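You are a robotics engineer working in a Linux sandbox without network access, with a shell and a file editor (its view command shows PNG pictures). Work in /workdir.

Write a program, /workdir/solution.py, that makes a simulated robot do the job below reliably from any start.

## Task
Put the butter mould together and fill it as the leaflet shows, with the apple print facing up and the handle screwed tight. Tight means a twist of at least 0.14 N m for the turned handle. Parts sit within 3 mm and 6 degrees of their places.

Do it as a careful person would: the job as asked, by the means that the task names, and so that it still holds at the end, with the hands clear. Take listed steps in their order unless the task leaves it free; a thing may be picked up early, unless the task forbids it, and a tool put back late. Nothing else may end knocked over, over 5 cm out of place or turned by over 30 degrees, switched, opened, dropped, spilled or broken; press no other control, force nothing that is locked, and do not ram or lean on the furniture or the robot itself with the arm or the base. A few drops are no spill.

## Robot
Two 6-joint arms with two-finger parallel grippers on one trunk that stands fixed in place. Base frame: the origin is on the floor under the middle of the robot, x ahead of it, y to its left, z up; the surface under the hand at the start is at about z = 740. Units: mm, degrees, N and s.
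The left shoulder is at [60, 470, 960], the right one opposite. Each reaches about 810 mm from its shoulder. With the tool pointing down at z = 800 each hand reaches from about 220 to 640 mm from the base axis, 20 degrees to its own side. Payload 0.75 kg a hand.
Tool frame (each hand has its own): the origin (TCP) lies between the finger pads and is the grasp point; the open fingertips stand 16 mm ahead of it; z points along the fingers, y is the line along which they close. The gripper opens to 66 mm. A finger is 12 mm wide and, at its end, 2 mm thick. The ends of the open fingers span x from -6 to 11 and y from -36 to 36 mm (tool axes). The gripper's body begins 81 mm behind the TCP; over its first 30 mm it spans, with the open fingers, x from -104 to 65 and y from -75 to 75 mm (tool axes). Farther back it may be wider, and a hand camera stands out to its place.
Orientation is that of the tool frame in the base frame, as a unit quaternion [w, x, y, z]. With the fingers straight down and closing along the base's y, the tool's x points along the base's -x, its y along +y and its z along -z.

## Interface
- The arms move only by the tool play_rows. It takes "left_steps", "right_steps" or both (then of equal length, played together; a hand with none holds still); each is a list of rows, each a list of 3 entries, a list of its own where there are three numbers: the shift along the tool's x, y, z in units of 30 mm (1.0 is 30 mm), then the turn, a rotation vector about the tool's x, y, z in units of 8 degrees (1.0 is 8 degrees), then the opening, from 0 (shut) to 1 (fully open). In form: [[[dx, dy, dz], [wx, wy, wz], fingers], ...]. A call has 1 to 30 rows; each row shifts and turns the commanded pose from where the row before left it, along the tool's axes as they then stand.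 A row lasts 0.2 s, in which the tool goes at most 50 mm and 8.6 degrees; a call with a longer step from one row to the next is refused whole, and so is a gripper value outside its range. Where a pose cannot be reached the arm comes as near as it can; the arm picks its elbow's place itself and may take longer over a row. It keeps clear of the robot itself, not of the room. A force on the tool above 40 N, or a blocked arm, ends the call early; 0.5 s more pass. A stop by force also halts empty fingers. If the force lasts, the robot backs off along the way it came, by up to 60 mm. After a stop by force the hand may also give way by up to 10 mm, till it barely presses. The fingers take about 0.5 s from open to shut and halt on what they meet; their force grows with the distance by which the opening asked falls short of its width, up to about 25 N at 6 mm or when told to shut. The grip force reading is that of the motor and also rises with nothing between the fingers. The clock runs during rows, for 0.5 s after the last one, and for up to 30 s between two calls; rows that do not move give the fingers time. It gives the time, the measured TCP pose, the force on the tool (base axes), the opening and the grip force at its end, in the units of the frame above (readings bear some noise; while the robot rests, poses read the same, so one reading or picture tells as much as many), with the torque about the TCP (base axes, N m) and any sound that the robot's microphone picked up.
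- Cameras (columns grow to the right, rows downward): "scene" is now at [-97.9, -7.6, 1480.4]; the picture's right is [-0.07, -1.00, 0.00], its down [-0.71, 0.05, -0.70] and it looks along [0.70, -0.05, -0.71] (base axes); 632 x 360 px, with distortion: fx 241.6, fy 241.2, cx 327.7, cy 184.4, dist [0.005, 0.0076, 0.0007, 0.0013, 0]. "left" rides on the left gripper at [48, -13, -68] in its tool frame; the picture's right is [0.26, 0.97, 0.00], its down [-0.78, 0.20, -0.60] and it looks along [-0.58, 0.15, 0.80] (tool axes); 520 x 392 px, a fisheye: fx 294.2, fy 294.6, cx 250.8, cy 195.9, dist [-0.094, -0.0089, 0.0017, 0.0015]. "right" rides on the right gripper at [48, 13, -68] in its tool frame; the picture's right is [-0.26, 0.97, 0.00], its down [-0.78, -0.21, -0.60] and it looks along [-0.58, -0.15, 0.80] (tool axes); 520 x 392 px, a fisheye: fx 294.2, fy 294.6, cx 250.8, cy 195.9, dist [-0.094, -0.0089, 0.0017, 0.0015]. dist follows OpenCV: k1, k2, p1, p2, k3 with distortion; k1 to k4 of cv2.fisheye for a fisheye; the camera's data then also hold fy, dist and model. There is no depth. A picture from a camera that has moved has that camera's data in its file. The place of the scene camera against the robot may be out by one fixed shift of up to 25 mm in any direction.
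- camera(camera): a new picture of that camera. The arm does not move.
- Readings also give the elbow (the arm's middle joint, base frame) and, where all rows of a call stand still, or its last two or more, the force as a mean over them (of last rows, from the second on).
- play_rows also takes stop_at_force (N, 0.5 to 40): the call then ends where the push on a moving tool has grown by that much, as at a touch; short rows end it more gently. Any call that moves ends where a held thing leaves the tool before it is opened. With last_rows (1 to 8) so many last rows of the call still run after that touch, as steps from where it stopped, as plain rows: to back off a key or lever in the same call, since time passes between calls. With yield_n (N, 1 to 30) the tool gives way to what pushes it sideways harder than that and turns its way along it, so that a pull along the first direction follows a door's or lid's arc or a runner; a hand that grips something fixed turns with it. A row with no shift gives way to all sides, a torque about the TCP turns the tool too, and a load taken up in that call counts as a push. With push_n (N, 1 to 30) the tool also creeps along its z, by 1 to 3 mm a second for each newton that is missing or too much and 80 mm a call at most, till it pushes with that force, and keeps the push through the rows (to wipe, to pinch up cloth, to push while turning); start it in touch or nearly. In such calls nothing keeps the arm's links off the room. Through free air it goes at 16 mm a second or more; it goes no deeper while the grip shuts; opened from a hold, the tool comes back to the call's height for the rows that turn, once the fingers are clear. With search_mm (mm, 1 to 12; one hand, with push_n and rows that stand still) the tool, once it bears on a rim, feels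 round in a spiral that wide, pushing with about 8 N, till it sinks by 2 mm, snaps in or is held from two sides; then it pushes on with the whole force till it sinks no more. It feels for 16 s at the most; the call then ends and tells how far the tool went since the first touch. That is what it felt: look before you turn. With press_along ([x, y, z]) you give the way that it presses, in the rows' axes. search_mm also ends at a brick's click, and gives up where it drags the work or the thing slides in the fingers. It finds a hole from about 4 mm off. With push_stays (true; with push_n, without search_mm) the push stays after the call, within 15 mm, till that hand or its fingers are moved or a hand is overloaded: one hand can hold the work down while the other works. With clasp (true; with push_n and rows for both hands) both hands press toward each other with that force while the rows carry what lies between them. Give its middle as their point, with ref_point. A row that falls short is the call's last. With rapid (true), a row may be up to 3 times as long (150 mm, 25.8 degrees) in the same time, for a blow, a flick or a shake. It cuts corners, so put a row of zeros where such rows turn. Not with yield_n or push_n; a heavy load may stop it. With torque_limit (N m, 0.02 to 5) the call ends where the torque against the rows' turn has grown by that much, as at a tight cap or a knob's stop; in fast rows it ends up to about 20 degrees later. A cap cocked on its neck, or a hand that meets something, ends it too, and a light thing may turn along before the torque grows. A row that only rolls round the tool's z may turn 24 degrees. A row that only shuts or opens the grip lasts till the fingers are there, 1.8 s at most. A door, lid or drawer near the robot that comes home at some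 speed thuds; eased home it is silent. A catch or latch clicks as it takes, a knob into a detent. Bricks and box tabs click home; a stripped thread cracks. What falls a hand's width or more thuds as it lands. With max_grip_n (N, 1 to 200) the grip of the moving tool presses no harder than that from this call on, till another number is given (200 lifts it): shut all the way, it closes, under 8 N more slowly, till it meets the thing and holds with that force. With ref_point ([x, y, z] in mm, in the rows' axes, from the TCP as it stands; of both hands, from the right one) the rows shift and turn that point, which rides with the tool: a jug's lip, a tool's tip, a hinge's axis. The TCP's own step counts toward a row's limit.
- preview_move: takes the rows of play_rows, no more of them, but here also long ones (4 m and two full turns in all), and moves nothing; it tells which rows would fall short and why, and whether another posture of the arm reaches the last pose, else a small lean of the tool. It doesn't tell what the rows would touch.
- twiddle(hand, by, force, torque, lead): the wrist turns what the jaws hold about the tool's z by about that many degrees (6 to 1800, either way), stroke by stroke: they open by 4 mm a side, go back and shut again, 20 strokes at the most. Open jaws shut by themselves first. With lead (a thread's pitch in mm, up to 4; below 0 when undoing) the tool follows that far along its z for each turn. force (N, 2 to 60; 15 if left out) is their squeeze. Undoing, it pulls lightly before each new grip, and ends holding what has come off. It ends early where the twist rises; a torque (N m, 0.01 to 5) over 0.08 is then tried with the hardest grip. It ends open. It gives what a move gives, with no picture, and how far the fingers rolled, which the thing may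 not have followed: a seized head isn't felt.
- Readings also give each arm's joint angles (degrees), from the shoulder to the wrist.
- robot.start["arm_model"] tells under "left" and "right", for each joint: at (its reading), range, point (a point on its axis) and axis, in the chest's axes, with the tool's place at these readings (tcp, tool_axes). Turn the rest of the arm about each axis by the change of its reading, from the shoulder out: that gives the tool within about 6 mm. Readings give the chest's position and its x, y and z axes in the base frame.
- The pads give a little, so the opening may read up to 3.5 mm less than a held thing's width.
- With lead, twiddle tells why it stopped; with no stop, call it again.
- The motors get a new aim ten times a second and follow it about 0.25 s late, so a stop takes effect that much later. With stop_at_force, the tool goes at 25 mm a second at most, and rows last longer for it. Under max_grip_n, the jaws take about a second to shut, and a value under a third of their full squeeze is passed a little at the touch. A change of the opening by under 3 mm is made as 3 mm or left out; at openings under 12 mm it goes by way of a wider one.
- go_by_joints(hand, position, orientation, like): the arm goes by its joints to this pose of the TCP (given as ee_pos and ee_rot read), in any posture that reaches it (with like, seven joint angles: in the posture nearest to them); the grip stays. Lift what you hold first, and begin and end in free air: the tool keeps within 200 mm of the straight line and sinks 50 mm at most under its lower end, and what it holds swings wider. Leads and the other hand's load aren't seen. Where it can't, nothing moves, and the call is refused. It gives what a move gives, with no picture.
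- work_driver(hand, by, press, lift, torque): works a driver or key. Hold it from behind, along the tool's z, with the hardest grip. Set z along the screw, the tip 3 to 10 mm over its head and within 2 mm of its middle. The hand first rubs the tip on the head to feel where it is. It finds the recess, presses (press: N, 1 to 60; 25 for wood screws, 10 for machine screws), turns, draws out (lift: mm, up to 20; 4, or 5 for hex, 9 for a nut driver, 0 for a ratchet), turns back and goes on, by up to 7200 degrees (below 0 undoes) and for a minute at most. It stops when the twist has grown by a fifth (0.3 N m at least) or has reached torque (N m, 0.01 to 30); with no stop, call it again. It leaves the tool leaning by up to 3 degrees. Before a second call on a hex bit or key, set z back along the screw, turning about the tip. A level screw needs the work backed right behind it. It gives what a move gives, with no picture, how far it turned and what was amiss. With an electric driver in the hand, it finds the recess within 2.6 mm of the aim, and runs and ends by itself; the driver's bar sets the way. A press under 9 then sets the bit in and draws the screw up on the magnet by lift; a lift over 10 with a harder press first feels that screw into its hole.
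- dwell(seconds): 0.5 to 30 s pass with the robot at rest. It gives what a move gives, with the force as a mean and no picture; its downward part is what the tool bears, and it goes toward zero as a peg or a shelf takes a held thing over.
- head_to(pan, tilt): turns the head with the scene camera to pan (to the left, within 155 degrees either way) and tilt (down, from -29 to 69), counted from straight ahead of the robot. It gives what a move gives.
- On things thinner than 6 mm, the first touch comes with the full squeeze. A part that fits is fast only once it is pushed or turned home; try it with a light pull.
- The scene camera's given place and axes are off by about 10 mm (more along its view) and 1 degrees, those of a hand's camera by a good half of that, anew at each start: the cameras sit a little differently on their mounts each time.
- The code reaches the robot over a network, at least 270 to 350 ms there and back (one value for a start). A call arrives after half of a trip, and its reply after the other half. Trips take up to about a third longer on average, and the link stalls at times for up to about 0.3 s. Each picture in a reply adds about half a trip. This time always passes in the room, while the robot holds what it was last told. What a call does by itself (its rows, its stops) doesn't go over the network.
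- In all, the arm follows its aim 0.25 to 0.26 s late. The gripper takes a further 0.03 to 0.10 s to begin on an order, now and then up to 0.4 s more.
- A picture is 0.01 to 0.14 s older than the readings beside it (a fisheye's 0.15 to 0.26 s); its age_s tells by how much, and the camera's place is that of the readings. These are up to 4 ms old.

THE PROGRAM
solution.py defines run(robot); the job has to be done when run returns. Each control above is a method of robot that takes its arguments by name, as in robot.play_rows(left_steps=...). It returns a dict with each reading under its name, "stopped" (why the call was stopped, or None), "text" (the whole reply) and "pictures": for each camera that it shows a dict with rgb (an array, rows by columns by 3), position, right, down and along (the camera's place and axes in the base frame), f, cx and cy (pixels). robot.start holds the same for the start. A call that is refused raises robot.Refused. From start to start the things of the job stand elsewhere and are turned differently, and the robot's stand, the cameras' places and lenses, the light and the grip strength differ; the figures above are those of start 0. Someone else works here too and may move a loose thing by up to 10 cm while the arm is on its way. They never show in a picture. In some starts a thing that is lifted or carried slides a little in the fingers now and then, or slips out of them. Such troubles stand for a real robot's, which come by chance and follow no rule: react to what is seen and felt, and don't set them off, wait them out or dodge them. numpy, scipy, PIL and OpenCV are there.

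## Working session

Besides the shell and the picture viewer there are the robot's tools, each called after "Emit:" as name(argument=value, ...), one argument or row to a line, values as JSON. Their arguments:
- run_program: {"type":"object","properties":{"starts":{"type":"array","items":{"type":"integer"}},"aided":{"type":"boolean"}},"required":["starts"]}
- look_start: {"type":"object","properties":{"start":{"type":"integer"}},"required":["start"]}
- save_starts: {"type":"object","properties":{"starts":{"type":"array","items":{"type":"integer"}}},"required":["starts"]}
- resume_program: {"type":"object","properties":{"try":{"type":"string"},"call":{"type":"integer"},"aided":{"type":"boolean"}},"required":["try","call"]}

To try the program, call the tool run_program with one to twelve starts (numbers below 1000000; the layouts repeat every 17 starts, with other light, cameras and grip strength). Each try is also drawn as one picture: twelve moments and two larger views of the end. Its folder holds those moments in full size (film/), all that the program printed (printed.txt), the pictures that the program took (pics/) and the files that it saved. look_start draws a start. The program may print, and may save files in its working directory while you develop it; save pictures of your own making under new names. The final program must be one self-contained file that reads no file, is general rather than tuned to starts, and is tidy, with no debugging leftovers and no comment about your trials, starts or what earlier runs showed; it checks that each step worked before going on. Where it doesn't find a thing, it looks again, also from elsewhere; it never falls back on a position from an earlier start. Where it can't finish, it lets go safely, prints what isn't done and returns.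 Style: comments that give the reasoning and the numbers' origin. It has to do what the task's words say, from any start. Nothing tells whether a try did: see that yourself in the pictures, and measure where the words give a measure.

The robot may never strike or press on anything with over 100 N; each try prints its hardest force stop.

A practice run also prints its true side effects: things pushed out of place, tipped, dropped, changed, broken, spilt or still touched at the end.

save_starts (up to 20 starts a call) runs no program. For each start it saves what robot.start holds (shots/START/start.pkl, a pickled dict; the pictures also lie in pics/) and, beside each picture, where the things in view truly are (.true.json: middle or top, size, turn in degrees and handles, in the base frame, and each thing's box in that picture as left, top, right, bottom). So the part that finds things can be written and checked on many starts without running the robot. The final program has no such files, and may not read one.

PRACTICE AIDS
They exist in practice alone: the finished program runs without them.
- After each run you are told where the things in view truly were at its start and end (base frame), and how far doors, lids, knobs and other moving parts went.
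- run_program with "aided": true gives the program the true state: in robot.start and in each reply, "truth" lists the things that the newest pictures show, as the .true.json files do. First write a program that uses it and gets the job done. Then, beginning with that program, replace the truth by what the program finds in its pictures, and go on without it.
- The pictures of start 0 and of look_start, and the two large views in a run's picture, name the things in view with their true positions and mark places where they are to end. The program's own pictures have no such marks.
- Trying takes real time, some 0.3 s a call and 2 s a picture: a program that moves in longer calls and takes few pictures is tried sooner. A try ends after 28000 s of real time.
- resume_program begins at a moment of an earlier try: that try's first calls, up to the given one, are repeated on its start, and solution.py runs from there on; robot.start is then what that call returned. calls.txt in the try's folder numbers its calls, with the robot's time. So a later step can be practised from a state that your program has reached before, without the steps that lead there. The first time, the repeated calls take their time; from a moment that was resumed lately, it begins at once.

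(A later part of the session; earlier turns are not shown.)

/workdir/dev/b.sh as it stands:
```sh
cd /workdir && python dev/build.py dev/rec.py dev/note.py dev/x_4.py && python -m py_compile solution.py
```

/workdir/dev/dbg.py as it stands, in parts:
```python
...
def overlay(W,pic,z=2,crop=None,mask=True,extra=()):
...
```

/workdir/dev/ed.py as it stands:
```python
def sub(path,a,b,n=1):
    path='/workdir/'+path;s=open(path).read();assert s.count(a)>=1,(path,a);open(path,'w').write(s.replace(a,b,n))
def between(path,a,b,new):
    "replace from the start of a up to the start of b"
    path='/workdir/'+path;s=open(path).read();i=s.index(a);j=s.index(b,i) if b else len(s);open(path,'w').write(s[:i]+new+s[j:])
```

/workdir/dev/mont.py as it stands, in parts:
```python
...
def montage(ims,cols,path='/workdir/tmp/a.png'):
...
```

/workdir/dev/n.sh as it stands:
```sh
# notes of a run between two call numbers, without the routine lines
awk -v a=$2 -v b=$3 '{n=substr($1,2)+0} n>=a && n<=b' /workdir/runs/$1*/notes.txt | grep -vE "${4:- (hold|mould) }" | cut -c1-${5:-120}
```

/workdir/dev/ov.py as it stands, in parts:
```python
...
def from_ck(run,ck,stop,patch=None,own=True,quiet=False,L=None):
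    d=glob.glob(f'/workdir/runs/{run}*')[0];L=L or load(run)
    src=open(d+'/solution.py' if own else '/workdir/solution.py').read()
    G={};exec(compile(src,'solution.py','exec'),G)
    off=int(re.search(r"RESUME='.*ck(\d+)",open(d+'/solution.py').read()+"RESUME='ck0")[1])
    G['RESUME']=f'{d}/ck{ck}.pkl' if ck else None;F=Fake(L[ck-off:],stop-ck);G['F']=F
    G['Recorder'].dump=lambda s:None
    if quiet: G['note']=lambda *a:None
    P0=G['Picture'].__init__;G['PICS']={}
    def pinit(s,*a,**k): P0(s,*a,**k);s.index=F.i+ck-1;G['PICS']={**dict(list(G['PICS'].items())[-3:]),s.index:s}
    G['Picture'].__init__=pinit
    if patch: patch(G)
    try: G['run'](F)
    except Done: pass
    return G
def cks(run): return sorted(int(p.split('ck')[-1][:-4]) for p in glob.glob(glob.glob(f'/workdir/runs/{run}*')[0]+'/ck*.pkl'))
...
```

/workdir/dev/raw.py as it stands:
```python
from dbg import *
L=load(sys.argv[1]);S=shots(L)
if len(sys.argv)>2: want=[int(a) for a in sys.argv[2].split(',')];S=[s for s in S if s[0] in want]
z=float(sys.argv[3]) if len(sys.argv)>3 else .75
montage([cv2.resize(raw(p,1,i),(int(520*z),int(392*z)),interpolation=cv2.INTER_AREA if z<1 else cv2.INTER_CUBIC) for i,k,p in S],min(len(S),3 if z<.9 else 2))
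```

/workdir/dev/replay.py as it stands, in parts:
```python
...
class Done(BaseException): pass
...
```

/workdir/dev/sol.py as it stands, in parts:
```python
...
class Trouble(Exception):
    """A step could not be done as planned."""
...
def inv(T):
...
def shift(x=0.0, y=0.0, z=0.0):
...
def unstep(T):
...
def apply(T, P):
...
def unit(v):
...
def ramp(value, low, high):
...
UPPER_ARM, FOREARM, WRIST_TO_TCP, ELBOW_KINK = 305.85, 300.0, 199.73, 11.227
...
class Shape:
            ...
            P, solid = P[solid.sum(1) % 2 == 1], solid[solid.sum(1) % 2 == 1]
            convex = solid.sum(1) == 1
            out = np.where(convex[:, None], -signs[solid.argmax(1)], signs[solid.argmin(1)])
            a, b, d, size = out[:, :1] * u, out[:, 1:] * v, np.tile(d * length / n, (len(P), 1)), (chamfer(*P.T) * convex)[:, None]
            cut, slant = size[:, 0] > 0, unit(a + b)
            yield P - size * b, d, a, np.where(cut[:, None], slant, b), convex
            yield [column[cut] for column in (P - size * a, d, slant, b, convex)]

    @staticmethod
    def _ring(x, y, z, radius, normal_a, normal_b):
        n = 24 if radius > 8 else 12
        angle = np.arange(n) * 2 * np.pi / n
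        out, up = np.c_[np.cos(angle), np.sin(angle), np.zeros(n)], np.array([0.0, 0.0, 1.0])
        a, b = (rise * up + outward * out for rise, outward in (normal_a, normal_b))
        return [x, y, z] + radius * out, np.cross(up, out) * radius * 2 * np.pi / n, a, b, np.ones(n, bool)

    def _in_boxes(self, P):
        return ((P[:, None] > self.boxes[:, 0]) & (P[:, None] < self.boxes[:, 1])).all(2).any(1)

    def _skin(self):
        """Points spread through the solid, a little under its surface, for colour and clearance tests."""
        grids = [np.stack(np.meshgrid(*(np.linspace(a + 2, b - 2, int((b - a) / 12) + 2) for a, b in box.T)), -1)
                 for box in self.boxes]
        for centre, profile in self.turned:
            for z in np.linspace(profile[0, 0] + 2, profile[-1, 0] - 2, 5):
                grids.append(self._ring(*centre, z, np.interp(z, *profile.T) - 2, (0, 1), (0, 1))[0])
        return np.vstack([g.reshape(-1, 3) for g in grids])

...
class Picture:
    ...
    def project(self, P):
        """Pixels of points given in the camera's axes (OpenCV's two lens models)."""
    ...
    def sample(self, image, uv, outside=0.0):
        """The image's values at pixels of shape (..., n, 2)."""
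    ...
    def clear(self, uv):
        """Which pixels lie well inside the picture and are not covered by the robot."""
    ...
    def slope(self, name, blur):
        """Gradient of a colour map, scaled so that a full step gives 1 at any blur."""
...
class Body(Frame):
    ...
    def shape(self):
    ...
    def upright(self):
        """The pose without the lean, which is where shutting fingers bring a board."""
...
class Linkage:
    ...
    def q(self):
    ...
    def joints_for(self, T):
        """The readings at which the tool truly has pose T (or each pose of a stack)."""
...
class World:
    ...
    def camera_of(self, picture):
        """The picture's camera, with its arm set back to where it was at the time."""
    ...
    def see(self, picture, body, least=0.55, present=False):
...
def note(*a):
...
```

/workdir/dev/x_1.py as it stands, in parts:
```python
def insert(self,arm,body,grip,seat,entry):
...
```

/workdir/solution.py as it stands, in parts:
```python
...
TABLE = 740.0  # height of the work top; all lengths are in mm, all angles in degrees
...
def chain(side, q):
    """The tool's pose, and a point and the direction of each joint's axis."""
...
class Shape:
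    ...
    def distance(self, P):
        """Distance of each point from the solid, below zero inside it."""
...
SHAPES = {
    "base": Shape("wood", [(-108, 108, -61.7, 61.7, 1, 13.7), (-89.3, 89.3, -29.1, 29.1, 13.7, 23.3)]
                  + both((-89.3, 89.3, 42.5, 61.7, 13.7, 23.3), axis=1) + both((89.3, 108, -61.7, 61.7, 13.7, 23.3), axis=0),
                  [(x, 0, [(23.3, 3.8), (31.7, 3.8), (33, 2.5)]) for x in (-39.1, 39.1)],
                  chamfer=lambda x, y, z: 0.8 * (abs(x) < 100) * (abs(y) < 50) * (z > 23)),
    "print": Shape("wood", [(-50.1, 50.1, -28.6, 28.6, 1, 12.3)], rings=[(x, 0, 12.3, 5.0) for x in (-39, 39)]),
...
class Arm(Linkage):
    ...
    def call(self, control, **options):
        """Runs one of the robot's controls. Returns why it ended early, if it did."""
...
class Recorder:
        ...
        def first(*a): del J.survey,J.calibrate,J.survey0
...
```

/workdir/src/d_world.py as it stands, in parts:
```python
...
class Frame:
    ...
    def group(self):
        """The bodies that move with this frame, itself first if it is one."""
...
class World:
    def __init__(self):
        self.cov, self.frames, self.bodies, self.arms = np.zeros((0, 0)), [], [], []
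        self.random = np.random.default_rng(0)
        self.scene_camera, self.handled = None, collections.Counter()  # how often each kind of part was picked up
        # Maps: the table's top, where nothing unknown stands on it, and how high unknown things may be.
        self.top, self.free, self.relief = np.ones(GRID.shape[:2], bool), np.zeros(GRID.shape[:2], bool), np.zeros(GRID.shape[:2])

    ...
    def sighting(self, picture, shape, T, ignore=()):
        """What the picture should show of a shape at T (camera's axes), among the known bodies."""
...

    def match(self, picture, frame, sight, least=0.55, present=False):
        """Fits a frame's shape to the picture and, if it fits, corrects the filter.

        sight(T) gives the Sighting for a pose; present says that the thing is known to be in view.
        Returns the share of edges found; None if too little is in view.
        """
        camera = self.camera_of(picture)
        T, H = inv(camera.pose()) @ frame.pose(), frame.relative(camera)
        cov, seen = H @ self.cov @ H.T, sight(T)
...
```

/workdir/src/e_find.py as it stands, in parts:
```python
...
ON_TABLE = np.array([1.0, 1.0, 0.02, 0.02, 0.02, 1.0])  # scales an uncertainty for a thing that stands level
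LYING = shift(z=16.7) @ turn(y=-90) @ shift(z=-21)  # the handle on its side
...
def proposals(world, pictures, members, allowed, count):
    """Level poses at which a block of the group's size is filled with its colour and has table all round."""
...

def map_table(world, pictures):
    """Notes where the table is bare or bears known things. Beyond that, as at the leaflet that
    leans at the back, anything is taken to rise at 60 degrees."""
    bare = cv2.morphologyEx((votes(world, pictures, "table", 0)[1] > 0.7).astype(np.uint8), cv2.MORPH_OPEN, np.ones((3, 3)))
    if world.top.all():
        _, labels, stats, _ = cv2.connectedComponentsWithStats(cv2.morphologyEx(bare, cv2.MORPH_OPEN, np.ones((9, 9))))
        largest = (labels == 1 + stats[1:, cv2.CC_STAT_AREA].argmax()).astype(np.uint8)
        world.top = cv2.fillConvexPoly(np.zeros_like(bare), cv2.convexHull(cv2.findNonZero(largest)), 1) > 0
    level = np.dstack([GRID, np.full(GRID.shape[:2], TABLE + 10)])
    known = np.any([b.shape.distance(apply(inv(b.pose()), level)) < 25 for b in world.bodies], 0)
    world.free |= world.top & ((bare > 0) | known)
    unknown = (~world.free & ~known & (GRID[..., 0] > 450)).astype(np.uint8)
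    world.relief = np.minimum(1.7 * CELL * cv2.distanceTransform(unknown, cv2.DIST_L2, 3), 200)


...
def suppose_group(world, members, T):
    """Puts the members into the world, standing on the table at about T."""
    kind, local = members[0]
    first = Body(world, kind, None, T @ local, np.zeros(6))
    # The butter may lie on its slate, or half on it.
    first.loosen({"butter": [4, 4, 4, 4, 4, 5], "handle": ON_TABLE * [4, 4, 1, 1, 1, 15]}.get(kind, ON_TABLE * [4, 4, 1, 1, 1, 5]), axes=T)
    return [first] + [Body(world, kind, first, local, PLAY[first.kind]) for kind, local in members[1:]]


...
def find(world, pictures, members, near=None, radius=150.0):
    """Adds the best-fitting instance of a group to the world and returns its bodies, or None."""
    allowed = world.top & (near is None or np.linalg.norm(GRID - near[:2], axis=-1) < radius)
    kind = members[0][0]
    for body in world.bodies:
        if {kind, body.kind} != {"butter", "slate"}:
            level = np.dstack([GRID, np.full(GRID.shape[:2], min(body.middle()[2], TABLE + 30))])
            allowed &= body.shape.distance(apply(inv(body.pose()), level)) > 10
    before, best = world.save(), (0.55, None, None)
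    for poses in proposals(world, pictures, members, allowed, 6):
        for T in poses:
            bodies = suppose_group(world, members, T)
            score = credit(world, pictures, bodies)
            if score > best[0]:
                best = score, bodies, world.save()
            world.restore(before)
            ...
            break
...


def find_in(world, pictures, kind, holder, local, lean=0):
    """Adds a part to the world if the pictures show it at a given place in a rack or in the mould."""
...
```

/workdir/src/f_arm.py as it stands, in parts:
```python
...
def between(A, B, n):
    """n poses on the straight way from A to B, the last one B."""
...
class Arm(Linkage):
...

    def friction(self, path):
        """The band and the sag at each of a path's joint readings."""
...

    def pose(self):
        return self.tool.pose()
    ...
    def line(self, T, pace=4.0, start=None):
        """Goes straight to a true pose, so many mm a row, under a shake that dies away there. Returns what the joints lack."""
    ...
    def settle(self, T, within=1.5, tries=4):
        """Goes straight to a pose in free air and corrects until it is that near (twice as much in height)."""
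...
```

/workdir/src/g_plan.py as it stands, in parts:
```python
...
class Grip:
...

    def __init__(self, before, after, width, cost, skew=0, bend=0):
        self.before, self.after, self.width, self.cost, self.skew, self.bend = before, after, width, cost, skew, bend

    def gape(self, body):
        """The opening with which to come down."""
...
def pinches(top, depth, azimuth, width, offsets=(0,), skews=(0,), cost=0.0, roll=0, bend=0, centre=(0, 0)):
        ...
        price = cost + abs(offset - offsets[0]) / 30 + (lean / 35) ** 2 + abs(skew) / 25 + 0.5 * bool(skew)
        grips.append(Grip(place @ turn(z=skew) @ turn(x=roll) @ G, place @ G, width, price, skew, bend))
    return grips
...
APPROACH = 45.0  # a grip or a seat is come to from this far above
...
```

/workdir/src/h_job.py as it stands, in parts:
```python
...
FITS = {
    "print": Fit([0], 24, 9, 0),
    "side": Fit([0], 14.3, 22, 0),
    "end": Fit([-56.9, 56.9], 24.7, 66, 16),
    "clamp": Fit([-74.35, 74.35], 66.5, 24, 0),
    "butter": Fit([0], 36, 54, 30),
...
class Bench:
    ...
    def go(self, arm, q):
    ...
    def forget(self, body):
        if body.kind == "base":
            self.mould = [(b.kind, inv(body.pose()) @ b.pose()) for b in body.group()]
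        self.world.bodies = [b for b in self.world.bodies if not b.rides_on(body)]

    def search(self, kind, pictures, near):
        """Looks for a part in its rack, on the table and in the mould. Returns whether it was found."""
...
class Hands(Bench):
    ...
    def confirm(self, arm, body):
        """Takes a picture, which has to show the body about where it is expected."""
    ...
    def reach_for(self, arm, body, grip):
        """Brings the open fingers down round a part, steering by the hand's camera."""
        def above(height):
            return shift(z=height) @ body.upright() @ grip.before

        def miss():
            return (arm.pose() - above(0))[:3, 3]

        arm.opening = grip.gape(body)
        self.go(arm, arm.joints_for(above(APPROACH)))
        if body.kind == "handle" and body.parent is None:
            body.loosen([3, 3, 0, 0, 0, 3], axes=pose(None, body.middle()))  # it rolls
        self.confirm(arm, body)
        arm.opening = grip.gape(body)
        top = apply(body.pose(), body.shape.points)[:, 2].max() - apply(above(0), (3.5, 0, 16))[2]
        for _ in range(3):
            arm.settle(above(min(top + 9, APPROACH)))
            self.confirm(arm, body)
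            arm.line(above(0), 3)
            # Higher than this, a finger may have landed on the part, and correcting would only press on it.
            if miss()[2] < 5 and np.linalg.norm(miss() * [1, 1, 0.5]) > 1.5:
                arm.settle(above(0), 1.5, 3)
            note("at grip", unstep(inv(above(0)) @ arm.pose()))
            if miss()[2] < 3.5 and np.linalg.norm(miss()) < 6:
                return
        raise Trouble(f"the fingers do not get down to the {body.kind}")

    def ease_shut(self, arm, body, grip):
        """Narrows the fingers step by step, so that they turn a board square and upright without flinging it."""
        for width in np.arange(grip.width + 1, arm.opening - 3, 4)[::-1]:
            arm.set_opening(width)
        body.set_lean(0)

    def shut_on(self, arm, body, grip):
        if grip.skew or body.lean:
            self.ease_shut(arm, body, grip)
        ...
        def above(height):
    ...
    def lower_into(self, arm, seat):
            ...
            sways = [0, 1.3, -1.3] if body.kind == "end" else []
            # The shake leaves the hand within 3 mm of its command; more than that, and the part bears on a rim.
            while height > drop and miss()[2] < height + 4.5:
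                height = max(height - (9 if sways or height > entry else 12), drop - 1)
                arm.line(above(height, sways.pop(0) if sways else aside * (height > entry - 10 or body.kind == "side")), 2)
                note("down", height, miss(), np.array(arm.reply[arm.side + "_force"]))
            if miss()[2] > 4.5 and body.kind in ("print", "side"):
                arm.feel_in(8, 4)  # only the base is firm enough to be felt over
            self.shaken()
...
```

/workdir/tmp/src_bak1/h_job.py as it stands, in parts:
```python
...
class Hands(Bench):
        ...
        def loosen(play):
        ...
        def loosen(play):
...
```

```bash
cd /workdir && python dev/sl.py; grep -h -i -A3 "side effect" runs/036_start44/*.txt | head -20; ls runs/036_start44 | head -30
```

```text
031_start18 6 [161]side(0,3,-0)
031_start19 21 [118]base*(-2,1,10) [241]side(-0,-7,-0) [271]end*(6,-10,-4) [312]end(-8,1,0) [319]end(1,-4,2) [327]end(4,1,6) [359]clamp(1,-3,2) [412]butter OUT [430]butter*(-2,-4,2) [460]press OUT
031_start21 11 [95]print(-0,-6,0) [121]side(2,-8,-0) [235]end(-2,-3,1) [254]clamp(-3,-3,2) [280]clamp(1,-5,-1) [360]handle OUT
031_start23 4 [135]side(9,-3,-1) [159]side(6,5,-5) [176]side(4,4,-4) [190]side(-2,3,-4) [205]side(-3,4,-6)
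032_start19 1 
033_start24 17 [283]clamp*(2,2,1) [343]butter*(3,-3,-0) [410]handle(1,-1,-6)
033_start25 18 [73]butter(4,-1,-2) [122]print(-0,-6,0) [134]print(-1,2,-1) [152]side(1,-2,-3) [262]end(1,-3,-1) [290]clamp(1,-1,-4) [387]press(-1,-5,1)
033_start27 0 
033_start35 22 [412]butter(2,-0,-7)
033_start38 17 [147]side(1,-2,-3) [216]end(0,-6,-1) [253]clamp*(3,2,-3) [301]butter*(3,-2,-0) [303]butter(-1,-5,1)
033_start40 18 [161]side*(-17,4,-0) [164]side(17,-3,0) [176]side(1,2,-4) [278]clamp(1,0,-6)
034_start26 19 
034_start27 20 [343]butter*(3,-2,-1) [440]handle*(-1,1,10)
034_start28 14 [188]end*(-3,3,-0)
034_start29 18 [71]butter*(3,-2,-0)
034_start30 19 [101]base(0,-2,-5) [277]end(0,-3,-0) [292]end(-2,-0,5) [376]butter*(-1,-1,4) [406]press(-0,-3,0)
034_start31 16 [249]end*(2,3,0) [264]end(-2,0,10) [309]clamp(-5,2,2) [315]clamp(3,-1,-1) [340]clamp(-4,1,-2) [343]clamp(5,-1,-2) [363]butter*(2,-10,2) [393]press(0,-5,-0)
034_start32 11 [70]butter OUT [88]butter*(3,-4,-0) [189]side(-0,4,2) [210]side(1,2,-1) [253]end(2,-4,-1) [370]butter*(3,-3,1) [371]butter OUT
034_start33 16 [74]base(-1,-2,0) [148]side OUT [186]side(1,2,-3) [491]handle(-2,13,7) [493]handle(2,-13,4) [503]handle(0,1,3)
034_start34 21 [70]butter*(4,-4,-0) [87]base OUT [256]side(0,0,3) [306]side(-1,0,3) [341]end(-0,-7,0) [525]handle*(1,3,0) [566]handle(0,-4,-1)
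034_start36 0 
036_start37 17 [461]handle*(-1,4,0)
036_start39 17 [122]side(2,-3,-6) [323]clamp*(0,-5,-1)
036_start41 18 [324]clamp*(-0,-4,0)
036_start42 18 
036_start43 19 
036_start44 3 [117]print*(-1,-5,0) [118]print OUT
036_start45 16 
036_start46 18 [295]clamp*(3,-4,1) [412]handle*(-2,3,0)
calls.txt
ck105.pkl
ck60.pkl
ck78.pkl
film
film.png
log.pkl
notes.txt
pics
printed.txt
solution.py
```

```bash
cd /workdir && sh dev/n.sh 034_start33 135 175 ' (mould) ' 150; echo; sh dev/n.sh 034_start34 78 110 ' (mould) ' 150; echo; sh dev/n.sh 034_start32 60 92 ' (mould) ' 150;echo; sh dev/n.sh 031_start21 350 380 ' (mould) ' 150; cat runs/036_start44/printed.txt | tail -20
```

```text
[137] confirm side 0.92 [-0.2 1.3 0.3 0.3 -0.0 -0.2]
[141] confirm side 0.9 [-0.1 0.4 -0.1 0.2 -0.0 0.0]
[142] at grip [-0.2 -0.3 -1.1 0.3 0.2 -0.1]
[148] TROUBLE stopped in row 3 (left hand): the held thing left the tool; the commanded pose is now the measured one
[156] LOST long rack
[156] find ['long rack', 'side', 'side'] 0.85 [624.3 257.0 749.3]
[156] plan side 1.09 left [21.1 -0.0 66.1 -175.7 0.0 39.0] 0
[158] confirm side 0.91 [-0.3 0.3 0.2 0.1 0.0 0.1]
[162] confirm side 0.9 [-0.0 -0.0 0.1 -0.1 0.0 -0.1]
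[163] at grip [-1.0 0.5 0.3 -0.2 -0.1 0.1]
[164] gripped 11.2 33.0
[167] hold 0.78 [-1.2 -0.4 0.5 -0.5 -0.1 0.3]
[170] hold 0.78 [-1.2 -0.3 0.6 -0.4 -0.1 0.3]
[170] wait [0.8 -0.9 45.1 -0.9 -0.1 -0.1]
[175] hold 0.78 [-1.2 -0.3 0.5 -0.4 -0.2 0.3]
[175] hover [-0.1 -0.7 30.8 -0.1 -0.2 0.1]

[78] confirm butter 1.0 [-3.1 0.6 0.7 0.0 -0.0 0.0]
[78] site 130 [320.0 0.0 135.0] 1.52 []
[78] nearer base inf 4.09 slide right [-25.8 75.7 -0.0 0.0 -0.0 -20.0] 0
[80] confirm base 0.8 [-1.0 1.2 0.3 0.2 -0.0 0.2]
[83] confirm base 0.75 [0.1 -0.1 0.5 -0.1 -0.1 -0.0]
[84] at grip [-0.9 0.2 -1.9 -0.1 -0.0 0.0]
[85] gripped 7.6 33.4
[87] TROUBLE stopped in row 26 (right hand): the held thing left the tool; the commanded pose is now the measured one
[95] LOST base
[95] find ['base'] 0.8 [514.5 -38.6 757.0]
[95] site 130 [320.0 0.0 135.0] 1.52 []
[97] confirm base 0.77 [-1.9 0.1 0.6 -0.1 0.2 0.0]
[101] confirm base 0.73 [0.1 0.3 0.0 0.0 -0.0 -0.2]
[103] at grip [-0.1 1.1 0.0 -0.3 0.0 -0.2]
[104] gripped 57.7 32.9
[107] hold 0.75 [0.2 0.3 0.4 0.4 -1.1 0.1]
[109] hold 0.73 [0.2 0.3 0.4 0.3 -1.1 -0.0]

[60] find ['long rack', 'side', 'side'] 0.88 [615.6 363.6 749.3]
[60] find ['short rack', 'end', 'end'] 0.92 [558.8 -103.3 749.4]
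[60] find ['butter'] 0.93 [312.2 -20.2 760.5]
[60] find ['print'] 0.87 [632.4 221.2 746.7]
[60] find ['press'] 0.88 [332.4 425.5 755.5]
[60] find ['clamp'] 0.81 [480.5 -357.0 758.7]
[60] find ['clamp'] 0.9 [595.2 -217.6 758.7]
[60] find ['handle'] 0.92 [654.9 -322.2 756.7]
[60] find ['slate'] 0.96 [447.6 -162.5 743.5]
[60] site 32 [300.0 -20.0 105.0] 1.52 ['butter']
[60] nearer butter inf 1.73 carry right [-25.2 -218.0 2.9 -0.3 0.2 21.5] 0
[62] confirm butter 1.0 [-0.2 -0.8 1.5 0.2 -0.1 0.0]
[65] confirm butter 1.0 [0.1 0.3 0.4 0.0 -0.1 0.1]
[68] at grip [-1.1 0.8 0.1 -0.2 -0.1 -0.2]
[69] gripped 52.6 5.0
[70] TROUBLE stopped in row 16 (right hand): the held thing left the tool; the commanded pose is now the measured one
[78] find ['butter'] 0.92 [312.5 -22.7 759.9]
[78] site 32 [300.0 -20.0 105.0] 1.52 ['butter']
[78] nearer butter inf 1.73 carry right [-26.3 -216.0 3.6 -0.4 -0.1 21.1] 0
[80] confirm butter 0.99 [-0.1 -1.7 2.0 0.0 -0.4 -0.1]
[83] confirm butter 1.0 [-0.2 0.3 0.4 0.1 -0.1 0.0]
[84] at grip [0.1 -0.9 -1.5 0.1 -0.0 -0.2]
[85] gripped 52.6 4.8
[88] hold 0.95 [3.1 0.5 -3.7 -0.2 -0.1 -0.1]
[90] hold 0.91 [3.0 0.5 -3.8 -0.2 0.0 -0.1]

[353] confirm handle 0.96 [1.0 1.9 -2.0 0.3 -0.0 0.0]
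[357] confirm handle 0.95 [0.4 -0.1 -0.0 0.1 -0.0 0.0]
[358] at grip [-0.3 0.5 -0.4 -0.1 -0.2 0.1]
[359] gripped 30.2 33.0
[360] TROUBLE stopped in row 5 (right hand): the held thing left the tool; the commanded pose is now the measured one
[368] LOST handle
[368] find ['handle'] 0.78 [751.9 -277.4 756.7]
[368] plan handle inf None
[368] nearer handle inf inf carry None
[368] TROUBLE the handle is out of reach
[376] plan handle inf None
[376] nearer handle inf inf carry None
[376] TROUBLE the handle is out of reach
[89] FORCE stopped in row 7 ( left [-30.8 56.6 52.8 -31.7 61.7 77.2]
[118] TROUBLE stopped in row 30 (left hand): the held thing left the tool; the commanded pose is now the measured one
[220] TROUBLE not to be found: print
Stopped: not to be found: print. Not done: the print is not in place; the side is not in place; the end is not in place; the clamp is not in place; the butter is not in place; the press is not in place; the handle is not in place; the handle is not tight.
```

```bash
cd /workdir/dev && python raw.py 036_start44 123,125,127 0.75 && cp ../tmp/a.png ../tmp/b.png && sh n.sh 034_start32 360 385 xxx 150 && python raw.py 034_start32 374,375,376,377,378,379,380,381 0.75
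```

```text
[361] seated clamp 0.71 [0.4 0.4 0.0 0.0 -0.0 0.0] [0, 0]
[361] plan butter 0.0 right [3.5 0.0 48.0 0.0 180.0 0.0] 0
[363] confirm butter 1.0 [0.7 0.5 0.4 0.0 -0.1 -0.1]
[366] confirm butter 1.0 [0.1 0.5 -0.1 0.0 -0.1 0.0]
[367] at grip [-0.5 1.1 -0.8 0.0 -0.1 -0.0]
[368] gripped 52.4 6.4
[370] hold 0.89 [2.9 0.6 -3.1 -0.1 0.6 -0.0]
[371] TROUBLE stopped in row 25 (right hand): the held thing left the tool; the commanded pose is now the measured one
[379] LOST side
[379] LOST side
[379] LOST print
[379] find in side long rack 0.0
[379] find in side long rack 0.0
[379] find in side long rack 0.0
[379] find in side long rack 0.0
[379] find in side long rack 0.0
[379] find in side long rack 0.0
[379] find ['side'] None None
[379] find ['butter'] None None
[379] find ['print'] None None
[379] find in print base 0.0
```

View /workdir/tmp/b.png

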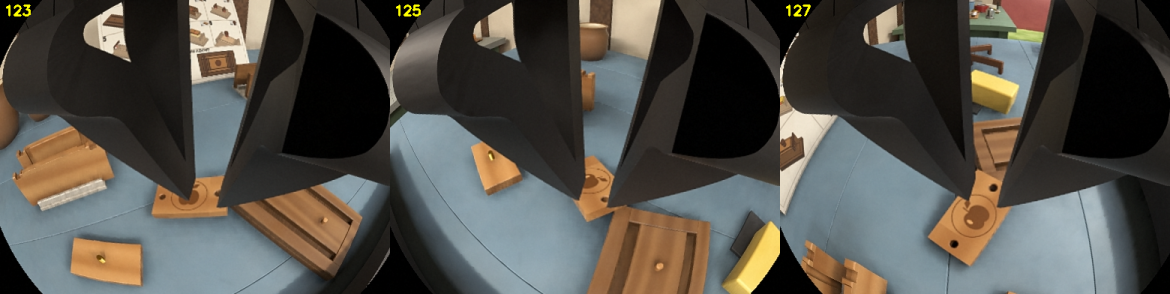

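View /workdir/tmp/a.png

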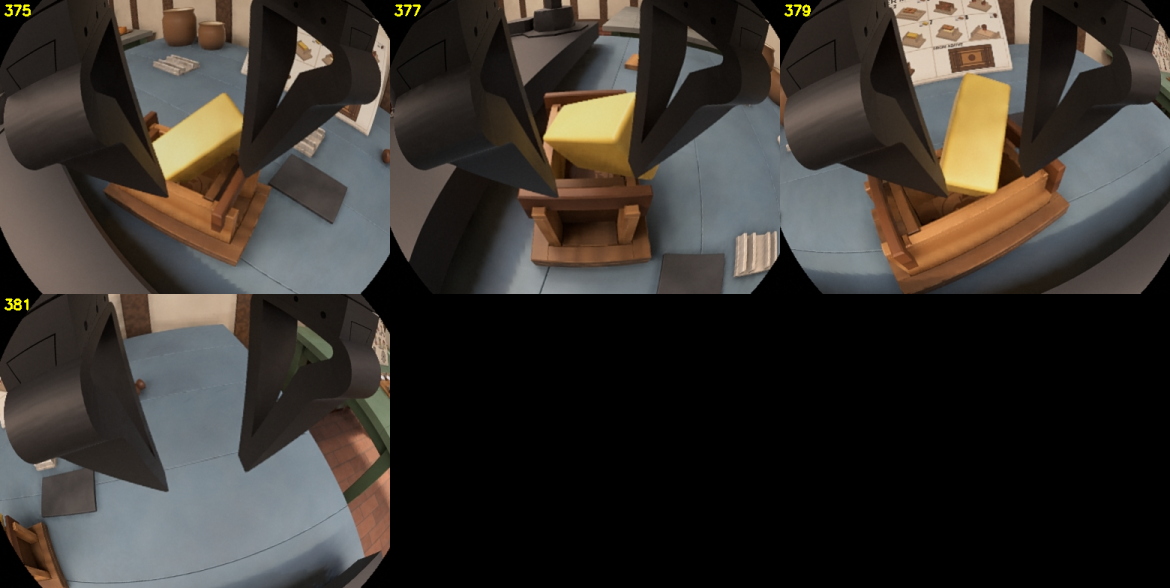

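```bash
cd /workdir && rm -rf tmp/src_bak3 && cp -r src tmp/src_bak3 && cat > /tmp/e.py <<'EOF'
import sys;sys.path.insert(0,'/workdir/dev')
from ed import *
between('src/h_job.py','        def above(height):\n            return shift(z=height) @ body.upright() @ grip.before','    def ease_shut','''        def above(height):
            T = body.upright() @ grip.before
            up = unit([0, 0, 1] - T[2, 1] * T[:3, 1])  # along the pads, should the part lie tilted
            return shift(*height * up) @ T

        def miss():
            return (arm.pose() - above(0))[:3, 3]

        arm.opening = grip.gape(body)
        self.go(arm, arm.joints_for(above(APPROACH)))
        if body.kind == "handle" and body.parent is None:
            body.loosen([3, 3, 0, 0, 0, 3], axes=pose(None, body.middle()))  # it rolls
        self.confirm(arm, body)
        arm.opening = grip.gape(body)
        top = apply(body.pose(), body.shape.points)[:, 2].max() - apply(above(0), (3.5, 0, 16))[2]
        hover, landed = min(top + 9, APPROACH), max(grip.depth - 3, 5)
        for _ in range(4):
            arm.settle(above(hover))
            self.confirm(arm, body)
            if np.linalg.norm((arm.pose() - above(hover))[:2, 3]) > 4.5:
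                continue  # it has been moved
            arm.line(above(0), 3)
            # A hand that stays high may have landed on the part, and correcting would only press on it.
            # If the next picture shows the part in its place again, it is the arm that lags.
            if miss()[2] < landed and np.linalg.norm(miss() * [1, 1, 0.5]) > 1.5:
                arm.settle(above(0), 1.5, 3)
            note("at grip", unstep(inv(above(0)) @ arm.pose()))
            if miss()[2] < 3.5 and np.linalg.norm(miss()) < 6:
                return
            landed = np.inf
        raise Trouble(f"the fingers do not get down to the {body.kind}")

''')
sub('src/g_plan.py','''    def __init__(self, before, after, width, cost, skew=0, bend=0):
        self.before, self.after, self.width, self.cost, self.skew, self.bend = before, after, width, cost, skew, bend
''','''    def __init__(self, before, after, width, cost, depth=14, skew=0, bend=0):
        self.before, self.after, self.width, self.cost = before, after, width, cost
        self.depth, self.skew, self.bend = depth, skew, bend
''')
sub('src/g_plan.py','place @ G, width, price, skew, bend))','place @ G, width, price, depth, skew, bend))')
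sub('src/h_job.py','''            # The shake leaves the hand within 3 mm of its command; more than that, and the part bears on a rim.
            while height > drop and miss()[2] < height + 4.5:
''','''            # The shake leaves the hand within 3 mm of its command, at full stretch 6; more, and the part bears on a rim.
            lag = 4.5 + 3 * arm.stretch(arm.q)
            while height > drop and miss()[2] < height + lag:
''')
sub('src/h_job.py','''            if miss()[2] > 4.5 and body.kind in ("print", "side"):
''','''            if 2.5 < miss()[2] - drop < lag - 1:
                arm.line(above(2 * drop - 1 - miss()[2]), 2)
                note("lag", miss())
            if miss()[2] > 4.5 and body.kind in ("print", "side"):
''')
between('src/f_arm.py','    def friction(self, path):','    def pose(self):','''    @staticmethod
    def stretch(q):
        """How far out the hand is at joint readings: 0 for near, 1 for far."""
        out = UPPER_ARM * np.sin(np.radians(q[..., 1] + ELBOW_KINK)) + FOREARM * np.sin(np.radians(q[..., 1] + q[..., 2]))
        return ramp(out, 300, 520)

    def friction(self, path):
        """The band and the sag at each of a path's joint readings."""
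        far = self.stretch(path)[:, None]
        return self.BAND_NEAR + far * (self.BAND_FAR - self.BAND_NEAR), far * self.SAG_FAR

''')
sub('src/e_find.py','''def find_in(''','''def resemblance(world, pictures, shape, R, middles, blur):
    """How well a shape fits the pictures at each of many poses (rotations, and places of its middle), roughly."""
    edges = world.random.choice(len(shape.points), 48, p=(lambda w: w / w.sum())(np.linalg.norm(shape.along, axis=1) * shape.convex))
    P, along, a, b = shape.points[edges] - shape.middle, unit(shape.along[edges]), shape.face_a[edges], shape.face_b[edges]
    score = 0.0
    for picture in pictures:
        C = inv(world.camera_of(picture).pose())
        turned, middle = np.float32(C[:3, :3] @ R).transpose(0, 2, 1), np.float32(apply(C, middles))[:, None]
        view = -middle @ turned.transpose(0, 2, 1) - P
        sees_a, sees_b = (view * a).sum(-1) > 0, (view * b).sum(-1) > 0
        uv, ahead, inside = (picture.project(np.float32(Q) @ turned + middle) for Q in (P, P + along, 0.7 * P))
        normal = unit((ahead - uv)[..., ::-1] * [1, -1])
        outward = np.sign((normal * (uv - inside)).sum(-1)) * (sees_a != sees_b)
        colour, shade = ((picture.sample(picture.slope(name, blur), uv) * normal).sum(-1) for name in (shape.colour, "shade"))
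        fit = (np.clip(-colour * outward, -0.3, 0.8) + 0.6 * np.tanh(2 * np.abs(shade)) * (sees_a | sees_b)) * picture.clear(uv)
        score = score + (fit + (picture.sample(picture.maps[shape.colour], inside) - 1) * picture.clear(inside) / 2).mean(1)
    return score / len(pictures)


def find_in(''')
EOF
python /tmp/e.py && sh dev/b.sh
```

```text
(no output)
```

```bash
cd /workdir && cat > /tmp/e.py <<'EOF'
import sys;sys.path.insert(0,'/workdir/dev')
from ed import *
between('src/e_find.py','def resemblance(','def find_in(','')
sub('src/e_find.py','def map_table(','''def resemblance(world, pictures, shape, R, middles, blur):
    """A quick measure of how well a shape fits the pictures at each of many poses (rotations, and places of its middle).
    Edges that known things account for do not count."""
    length = np.cumsum(np.linalg.norm(shape.along, axis=1) * shape.convex)
    i = np.searchsorted(length, np.linspace(1, length[-1], 72))
    P, along, score = np.float32(shape.points[i] - shape.middle), np.float32(unit(shape.along[i])), 0.0
    for picture in pictures:
        C = inv(world.camera_of(picture).pose())
        turned, middle = np.float32(C[:3, :3] @ R), np.float32(apply(C, middles))[:, None]
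        sees_a, sees_b = (((middle @ turned + P) * face[i]).sum(-1) < 0 for face in (shape.face_a, shape.face_b))
        uv, ahead, inside = (picture.project(Q @ turned.transpose(0, 2, 1) + middle) for Q in (P, P + along, 0.7 * P))
        normal = unit((ahead - uv)[..., ::-1] * [1, -1])
        outward = np.sign((normal * (uv - inside)).sum(-1)) * (sees_a != sees_b)
        colour, shade = ((picture.sample(picture.slope(name, blur), uv) * normal).sum(-1) for name in (shape.colour, "shade"))
        edges = np.clip(-colour * outward, -0.3, 0.8) + 0.6 * np.tanh(2 * np.abs(shade)) * (sees_a | sees_b)
        fill = picture.sample(picture.maps[shape.colour], inside) - 1
        score = score + (edges * picture.sample(picture.maps["new"], uv) + fill * picture.clear(inside) / 2).mean(1)
    return score / len(pictures)


def tumbles(world, pictures, kind, T):
    """Poses in which a part that fell from about T may lie, on or against the known things.

    Many random poses are let sink until they rest; the likeliest are then varied, each by itself.
    """
    def resting(R, xy):
        Q = skin @ np.float32(R).transpose(0, 2, 1)
        i = np.clip(Q[..., :2] + xy[:, None] - corner, 0, 499).astype(int)
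        return np.c_[xy, (heights[i[..., 0], i[..., 1]] - Q[..., 2]).max(1) + 2]

    def varied(R, sigma):
        return Rotation.from_rotvec(random.normal(size=(len(R), 3)) * sigma, degrees=True).as_matrix() @ R

    shape, random, start = SHAPES[kind], world.random, apply(T, SHAPES[kind].middle)
    pictures = sorted(pictures, key=lambda p: np.linalg.norm(world.camera_of(p).pose()[:3, 3] - start))[:4]
    corner, heights = start[:2] - 250, np.full((500, 500), TABLE)  # a map with cells of 1 mm
    for body in world.bodies:
        for block in body.shape.blocks:
            P = apply(body.pose(), list(itertools.product(*block.T)))
            hull = cv2.convexHull(np.int32(P[:, :2] - corner)[:, ::-1].copy())
            heights = np.maximum(heights, cv2.fillConvexPoly(np.zeros_like(heights), hull, P[:, 2].max()))
    for picture in pictures:
        world.mark_known_edges(picture)
    skin = np.float32(shape.skin[shape.distance(shape.skin) > -2.5] - shape.middle)
    found = []
    for spread, tumble in ((20, 5), (20, 5), (40, 5), (30, 90), (30, 90), (55, 90)):
        R = varied(np.tile(T[:3, :3], (4000, 1, 1)), [tumble, tumble, 15 + tumble])
        middles = resting(R, start[:2] + random.normal(size=(len(R), 2)) * spread)
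        for sigma in np.geomspace(25, 2, 14):
            other = varied(R, [sigma, sigma, 0])
            there = resting(other, middles[:, :2])
            lower = there[:, 2] < middles[:, 2]
            R[lower], middles[lower] = other[lower], there[lower]
        best = np.argsort(-resemblance(world, pictures, shape, R, middles, 4))[:20]
        found.append((R[best], middles[best]))
    R, middles = map(np.concatenate, zip(*found))
    for size in np.geomspace(5, 0.7, 12):
        sigma = size * (np.arange(24 * len(R)) % 24 > 0)[:, None]  # the first of each 24 stays as it is
        R = varied(R.repeat(24, 0), sigma)
        middles = resting(R, middles.repeat(24, 0)[:, :2] + random.normal(size=(len(R), 2)) * sigma)
        score = resemblance(world, pictures, shape, R, middles, 4 if size > 3 else 2 if size > 1.2 else 1)
        best = score.reshape(-1, 24).argmax(1) + np.arange(0, len(R), 24)
        R, middles, score = R[best], middles[best], score[best]
    for _ in range(5):
        k = score.argmax()
        note("tumble", kind, score[k], middles[k], unstep(pose(R[k]))[3:])
        if score[k] > 0.1:
            yield [pose(R[k], middles[k]) @ shift(*-shape.middle)]
        score[(np.linalg.norm(middles - middles[k], axis=1) < 5) & (np.abs((R * R[k]).sum(1)).min(1) > 0.99)] = -1


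def map_table(''')
sub('src/d_world.py','''    def match(self, picture''','''    def mark_known_edges(self, picture):
        """Gives the picture a map that is 1 where neither the robot nor an edge of a known body shows."""
        to_camera, new = inv(self.camera_of(picture).pose()), np.float32(~picture.blocked)
        for body in self.bodies:
            T = to_camera @ body.pose()
            seen = self.sighting(picture, body.shape, T, [body])
            ends = [picture.project(apply(T, seen.points + k * seen.along)) for k in (-0.6, 0.6)]
            cv2.polylines(new, np.int32(np.stack(ends, 1).round()), False, 0.2, 4)
        picture.maps["new"] = new

    def match(self, picture''')
sub('src/d_world.py','''        self.scene_camera, self.handled = None, collections.Counter()  # how often each kind of part was picked up
''','''        self.scene_camera, self.handled = None, collections.Counter()  # how often each kind of part was picked up
        self.lost = {}  # for each kind, the pose in which a part was last known
''')
sub('src/e_find.py','''    first.loosen({"butter": [4, 4, 4, 4, 4, 5], "handle": ON_TABLE * [4, 4, 1, 1, 1, 15]}.get(kind, ON_TABLE * [4, 4, 1, 1, 1, 5]), axes=T)
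''','''    sigma = {"butter": [4, 4, 4, 4, 4, 5], "handle": ON_TABLE * [4, 4, 1, 1, 1, 15]}.get(kind, ON_TABLE * [4, 4, 1, 1, 1, 5])
    first.loosen(sigma if T[2, 3] == TABLE else [2] * 6, axes=T)
''')
sub('src/e_find.py','''    for poses in proposals(world, pictures, members, allowed, 6):
''','''    fallen = tumbles(world, pictures, kind, world.lost[kind]) if kind in world.lost and members[0][1] is not LYING else ()
    for poses in itertools.chain(proposals(world, pictures, members, allowed, 6), fallen):
''')
sub('src/h_job.py','''            self.mould = [(b.kind, inv(body.pose()) @ b.pose()) for b in body.group()]
''','''            self.mould = [(b.kind, inv(body.pose()) @ b.pose()) for b in body.group()]
        elif body.kind in FITS:
            self.world.lost[body.kind] = body.pose()
''')
EOF
python /tmp/e.py && sh dev/b.sh && cat > dev/tf.py <<'EOF'
"test the finder of fallen parts on a logged run: tf.py RUN call(last picture) kind"
import sys;sys.path.insert(0,'/workdir/dev')
from ov import *
run=sys.argv[1];last=int(sys.argv[2]);kind=sys.argv[3]
class Stop(BaseException): pass
def patch(G):
    def ts(s,looks,pictures=(),near=None): G['J']=s;G['P']=[p for p,_ in looks];G['near']=near;raise Done()
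    G['Bench'].take_stock=ts
    f0=G['Bench'].forget
    def fg(s,b): G['LOSTAT']=b.pose();f0(s,b)
    G['Bench'].forget=fg
G=from_ck(run,max(c for c in cks(run) if c<last),last+3,patch,True,True)
src=''.join(open(f'/workdir/src/{n}.py').read() for n in ('e_find',));exec(src,G)
H={};exec(open('/workdir/solution.py').read(),H)
import types
G['World'].mark_known_edges=H['World'].mark_known_edges
G['note']=H['note']
J,P=G['J'],G['P'];W=J.world;W.lost={kind:G['LOSTAT']};t=time.time()
b=G['find'](W,P,[(kind,np.eye(4))],G['near']);print(time.time()-t,b and unstep(b[0].pose()))
montage([overlay(W,p,1.0,mask=False) for p in P],3)
EOF
cd dev && python tf.py 036_start44 127 print && cp ../tmp/a.png ../tmp/b.png && python tf.py 034_start32 379 butter
```

```text
[0] tumble print 0.38 [461.0 149.0 758.9] [-9.2 13.2 57.6]
[0] tumble print 0.3 [460.5 148.9 759.3] [-15.2 4.2 60.3]
[0] tumble print 0.29 [460.6 150.8 763.3] [-26.0 -4.4 61.0]
[0] tumble print 0.28 [463.7 153.3 756.9] [-10.6 6.4 60.3]
[0] tumble print 0.26 [465.8 147.2 748.1] [2.4 2.8 65.2]
[0] find ['print'] None None
6.432756185531616 None
[0] tumble butter 0.17 [321.1 -40.8 853.1] [56.6 130.2 -96.8]
[0] find ['butter'] 0.89 [321.5 -40.5 852.5]
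6.598217248916626 [327.1 -20.8 860.5  56.2 130.5 -96.4]
```

View /workdir/tmp/a.png

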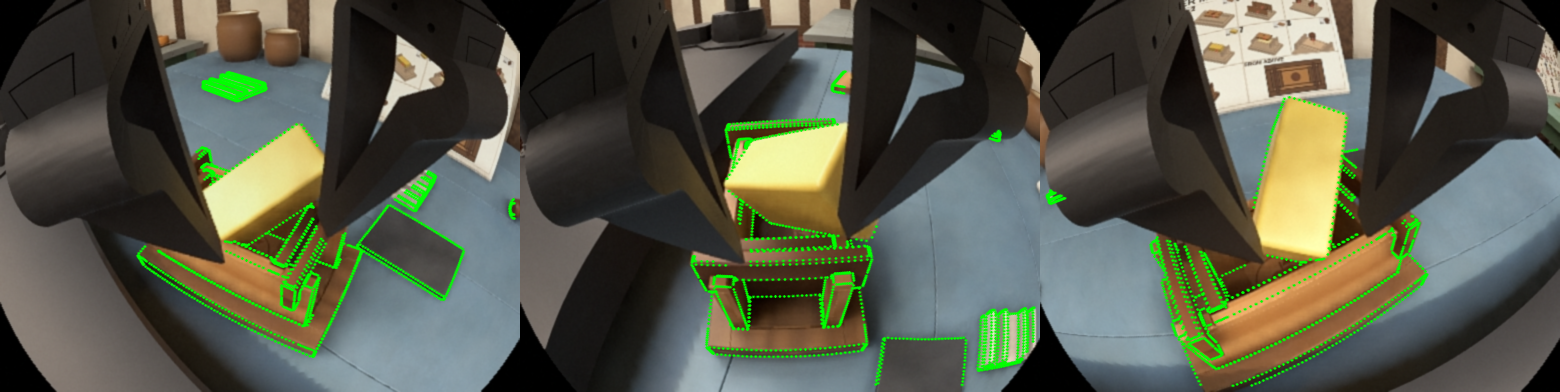

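```bash
cd /workdir/dev && cat >> tf.py <<'EOF'
if not b:
    T=next(G['tumbles'](W,P,kind,W.lost[kind]))[0];B=G['suppose_group'](W,[(kind,np.eye(4))],T)
    montage([overlay(W,p,1.0,mask=False) for p in P],3)
    print([W.see(p,B[0],.6) for p in P],G['hole_darkness'](W,P,B[0]),unstep(B[0].pose()),[(o.kind,o.shape.distance(apply(inv(o.pose()),apply(B[0].pose(),B[0].shape.skin))).min().round(1)) for o in W.bodies][:3])
else: print(b[0].pose()[:3,:3].round(2))
EOF
python tf.py 034_start32 379 butter; python tf.py 036_start44 127 print
```

```text
[0] tumble butter 0.17 [321.1 -40.8 853.1] [56.6 130.2 -96.8]
[0] find ['butter'] 0.89 [321.5 -40.5 852.5]
6.548482418060303 [327.1 -20.8 860.5  56.2 130.5 -96.4]
[[-0.8  0.6 -0.3]
 [ 0.4  0.2 -0.9]
 [-0.5 -0.8 -0.4]]
[0] tumble print 0.38 [461.0 149.0 758.9] [-9.2 13.2 57.6]
[0] tumble print 0.3 [460.5 148.9 759.3] [-15.2 4.2 60.3]
[0] tumble print 0.29 [460.6 150.8 763.3] [-26.0 -4.4 61.0]
[0] tumble print 0.28 [463.7 153.3 756.9] [-10.6 6.4 60.3]
[0] tumble print 0.26 [465.8 147.2 748.1] [2.4 2.8 65.2]
[0] find ['print'] None None
6.907994270324707 None
[0] tumble print 0.37 [461.1 148.9 758.9] [-9.1 13.3 57.6]
[np.float64(0.9741605438725489), np.float64(0.9516253259543903), np.float64(0.7790486384997397)] 0.2 [459.5 147.6 753.9  -7.7  13.6  57.8] [('base', np.float64(6.0)), ('long rack', np.float64(87.1)), ('side', np.float64(119.6))]
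```

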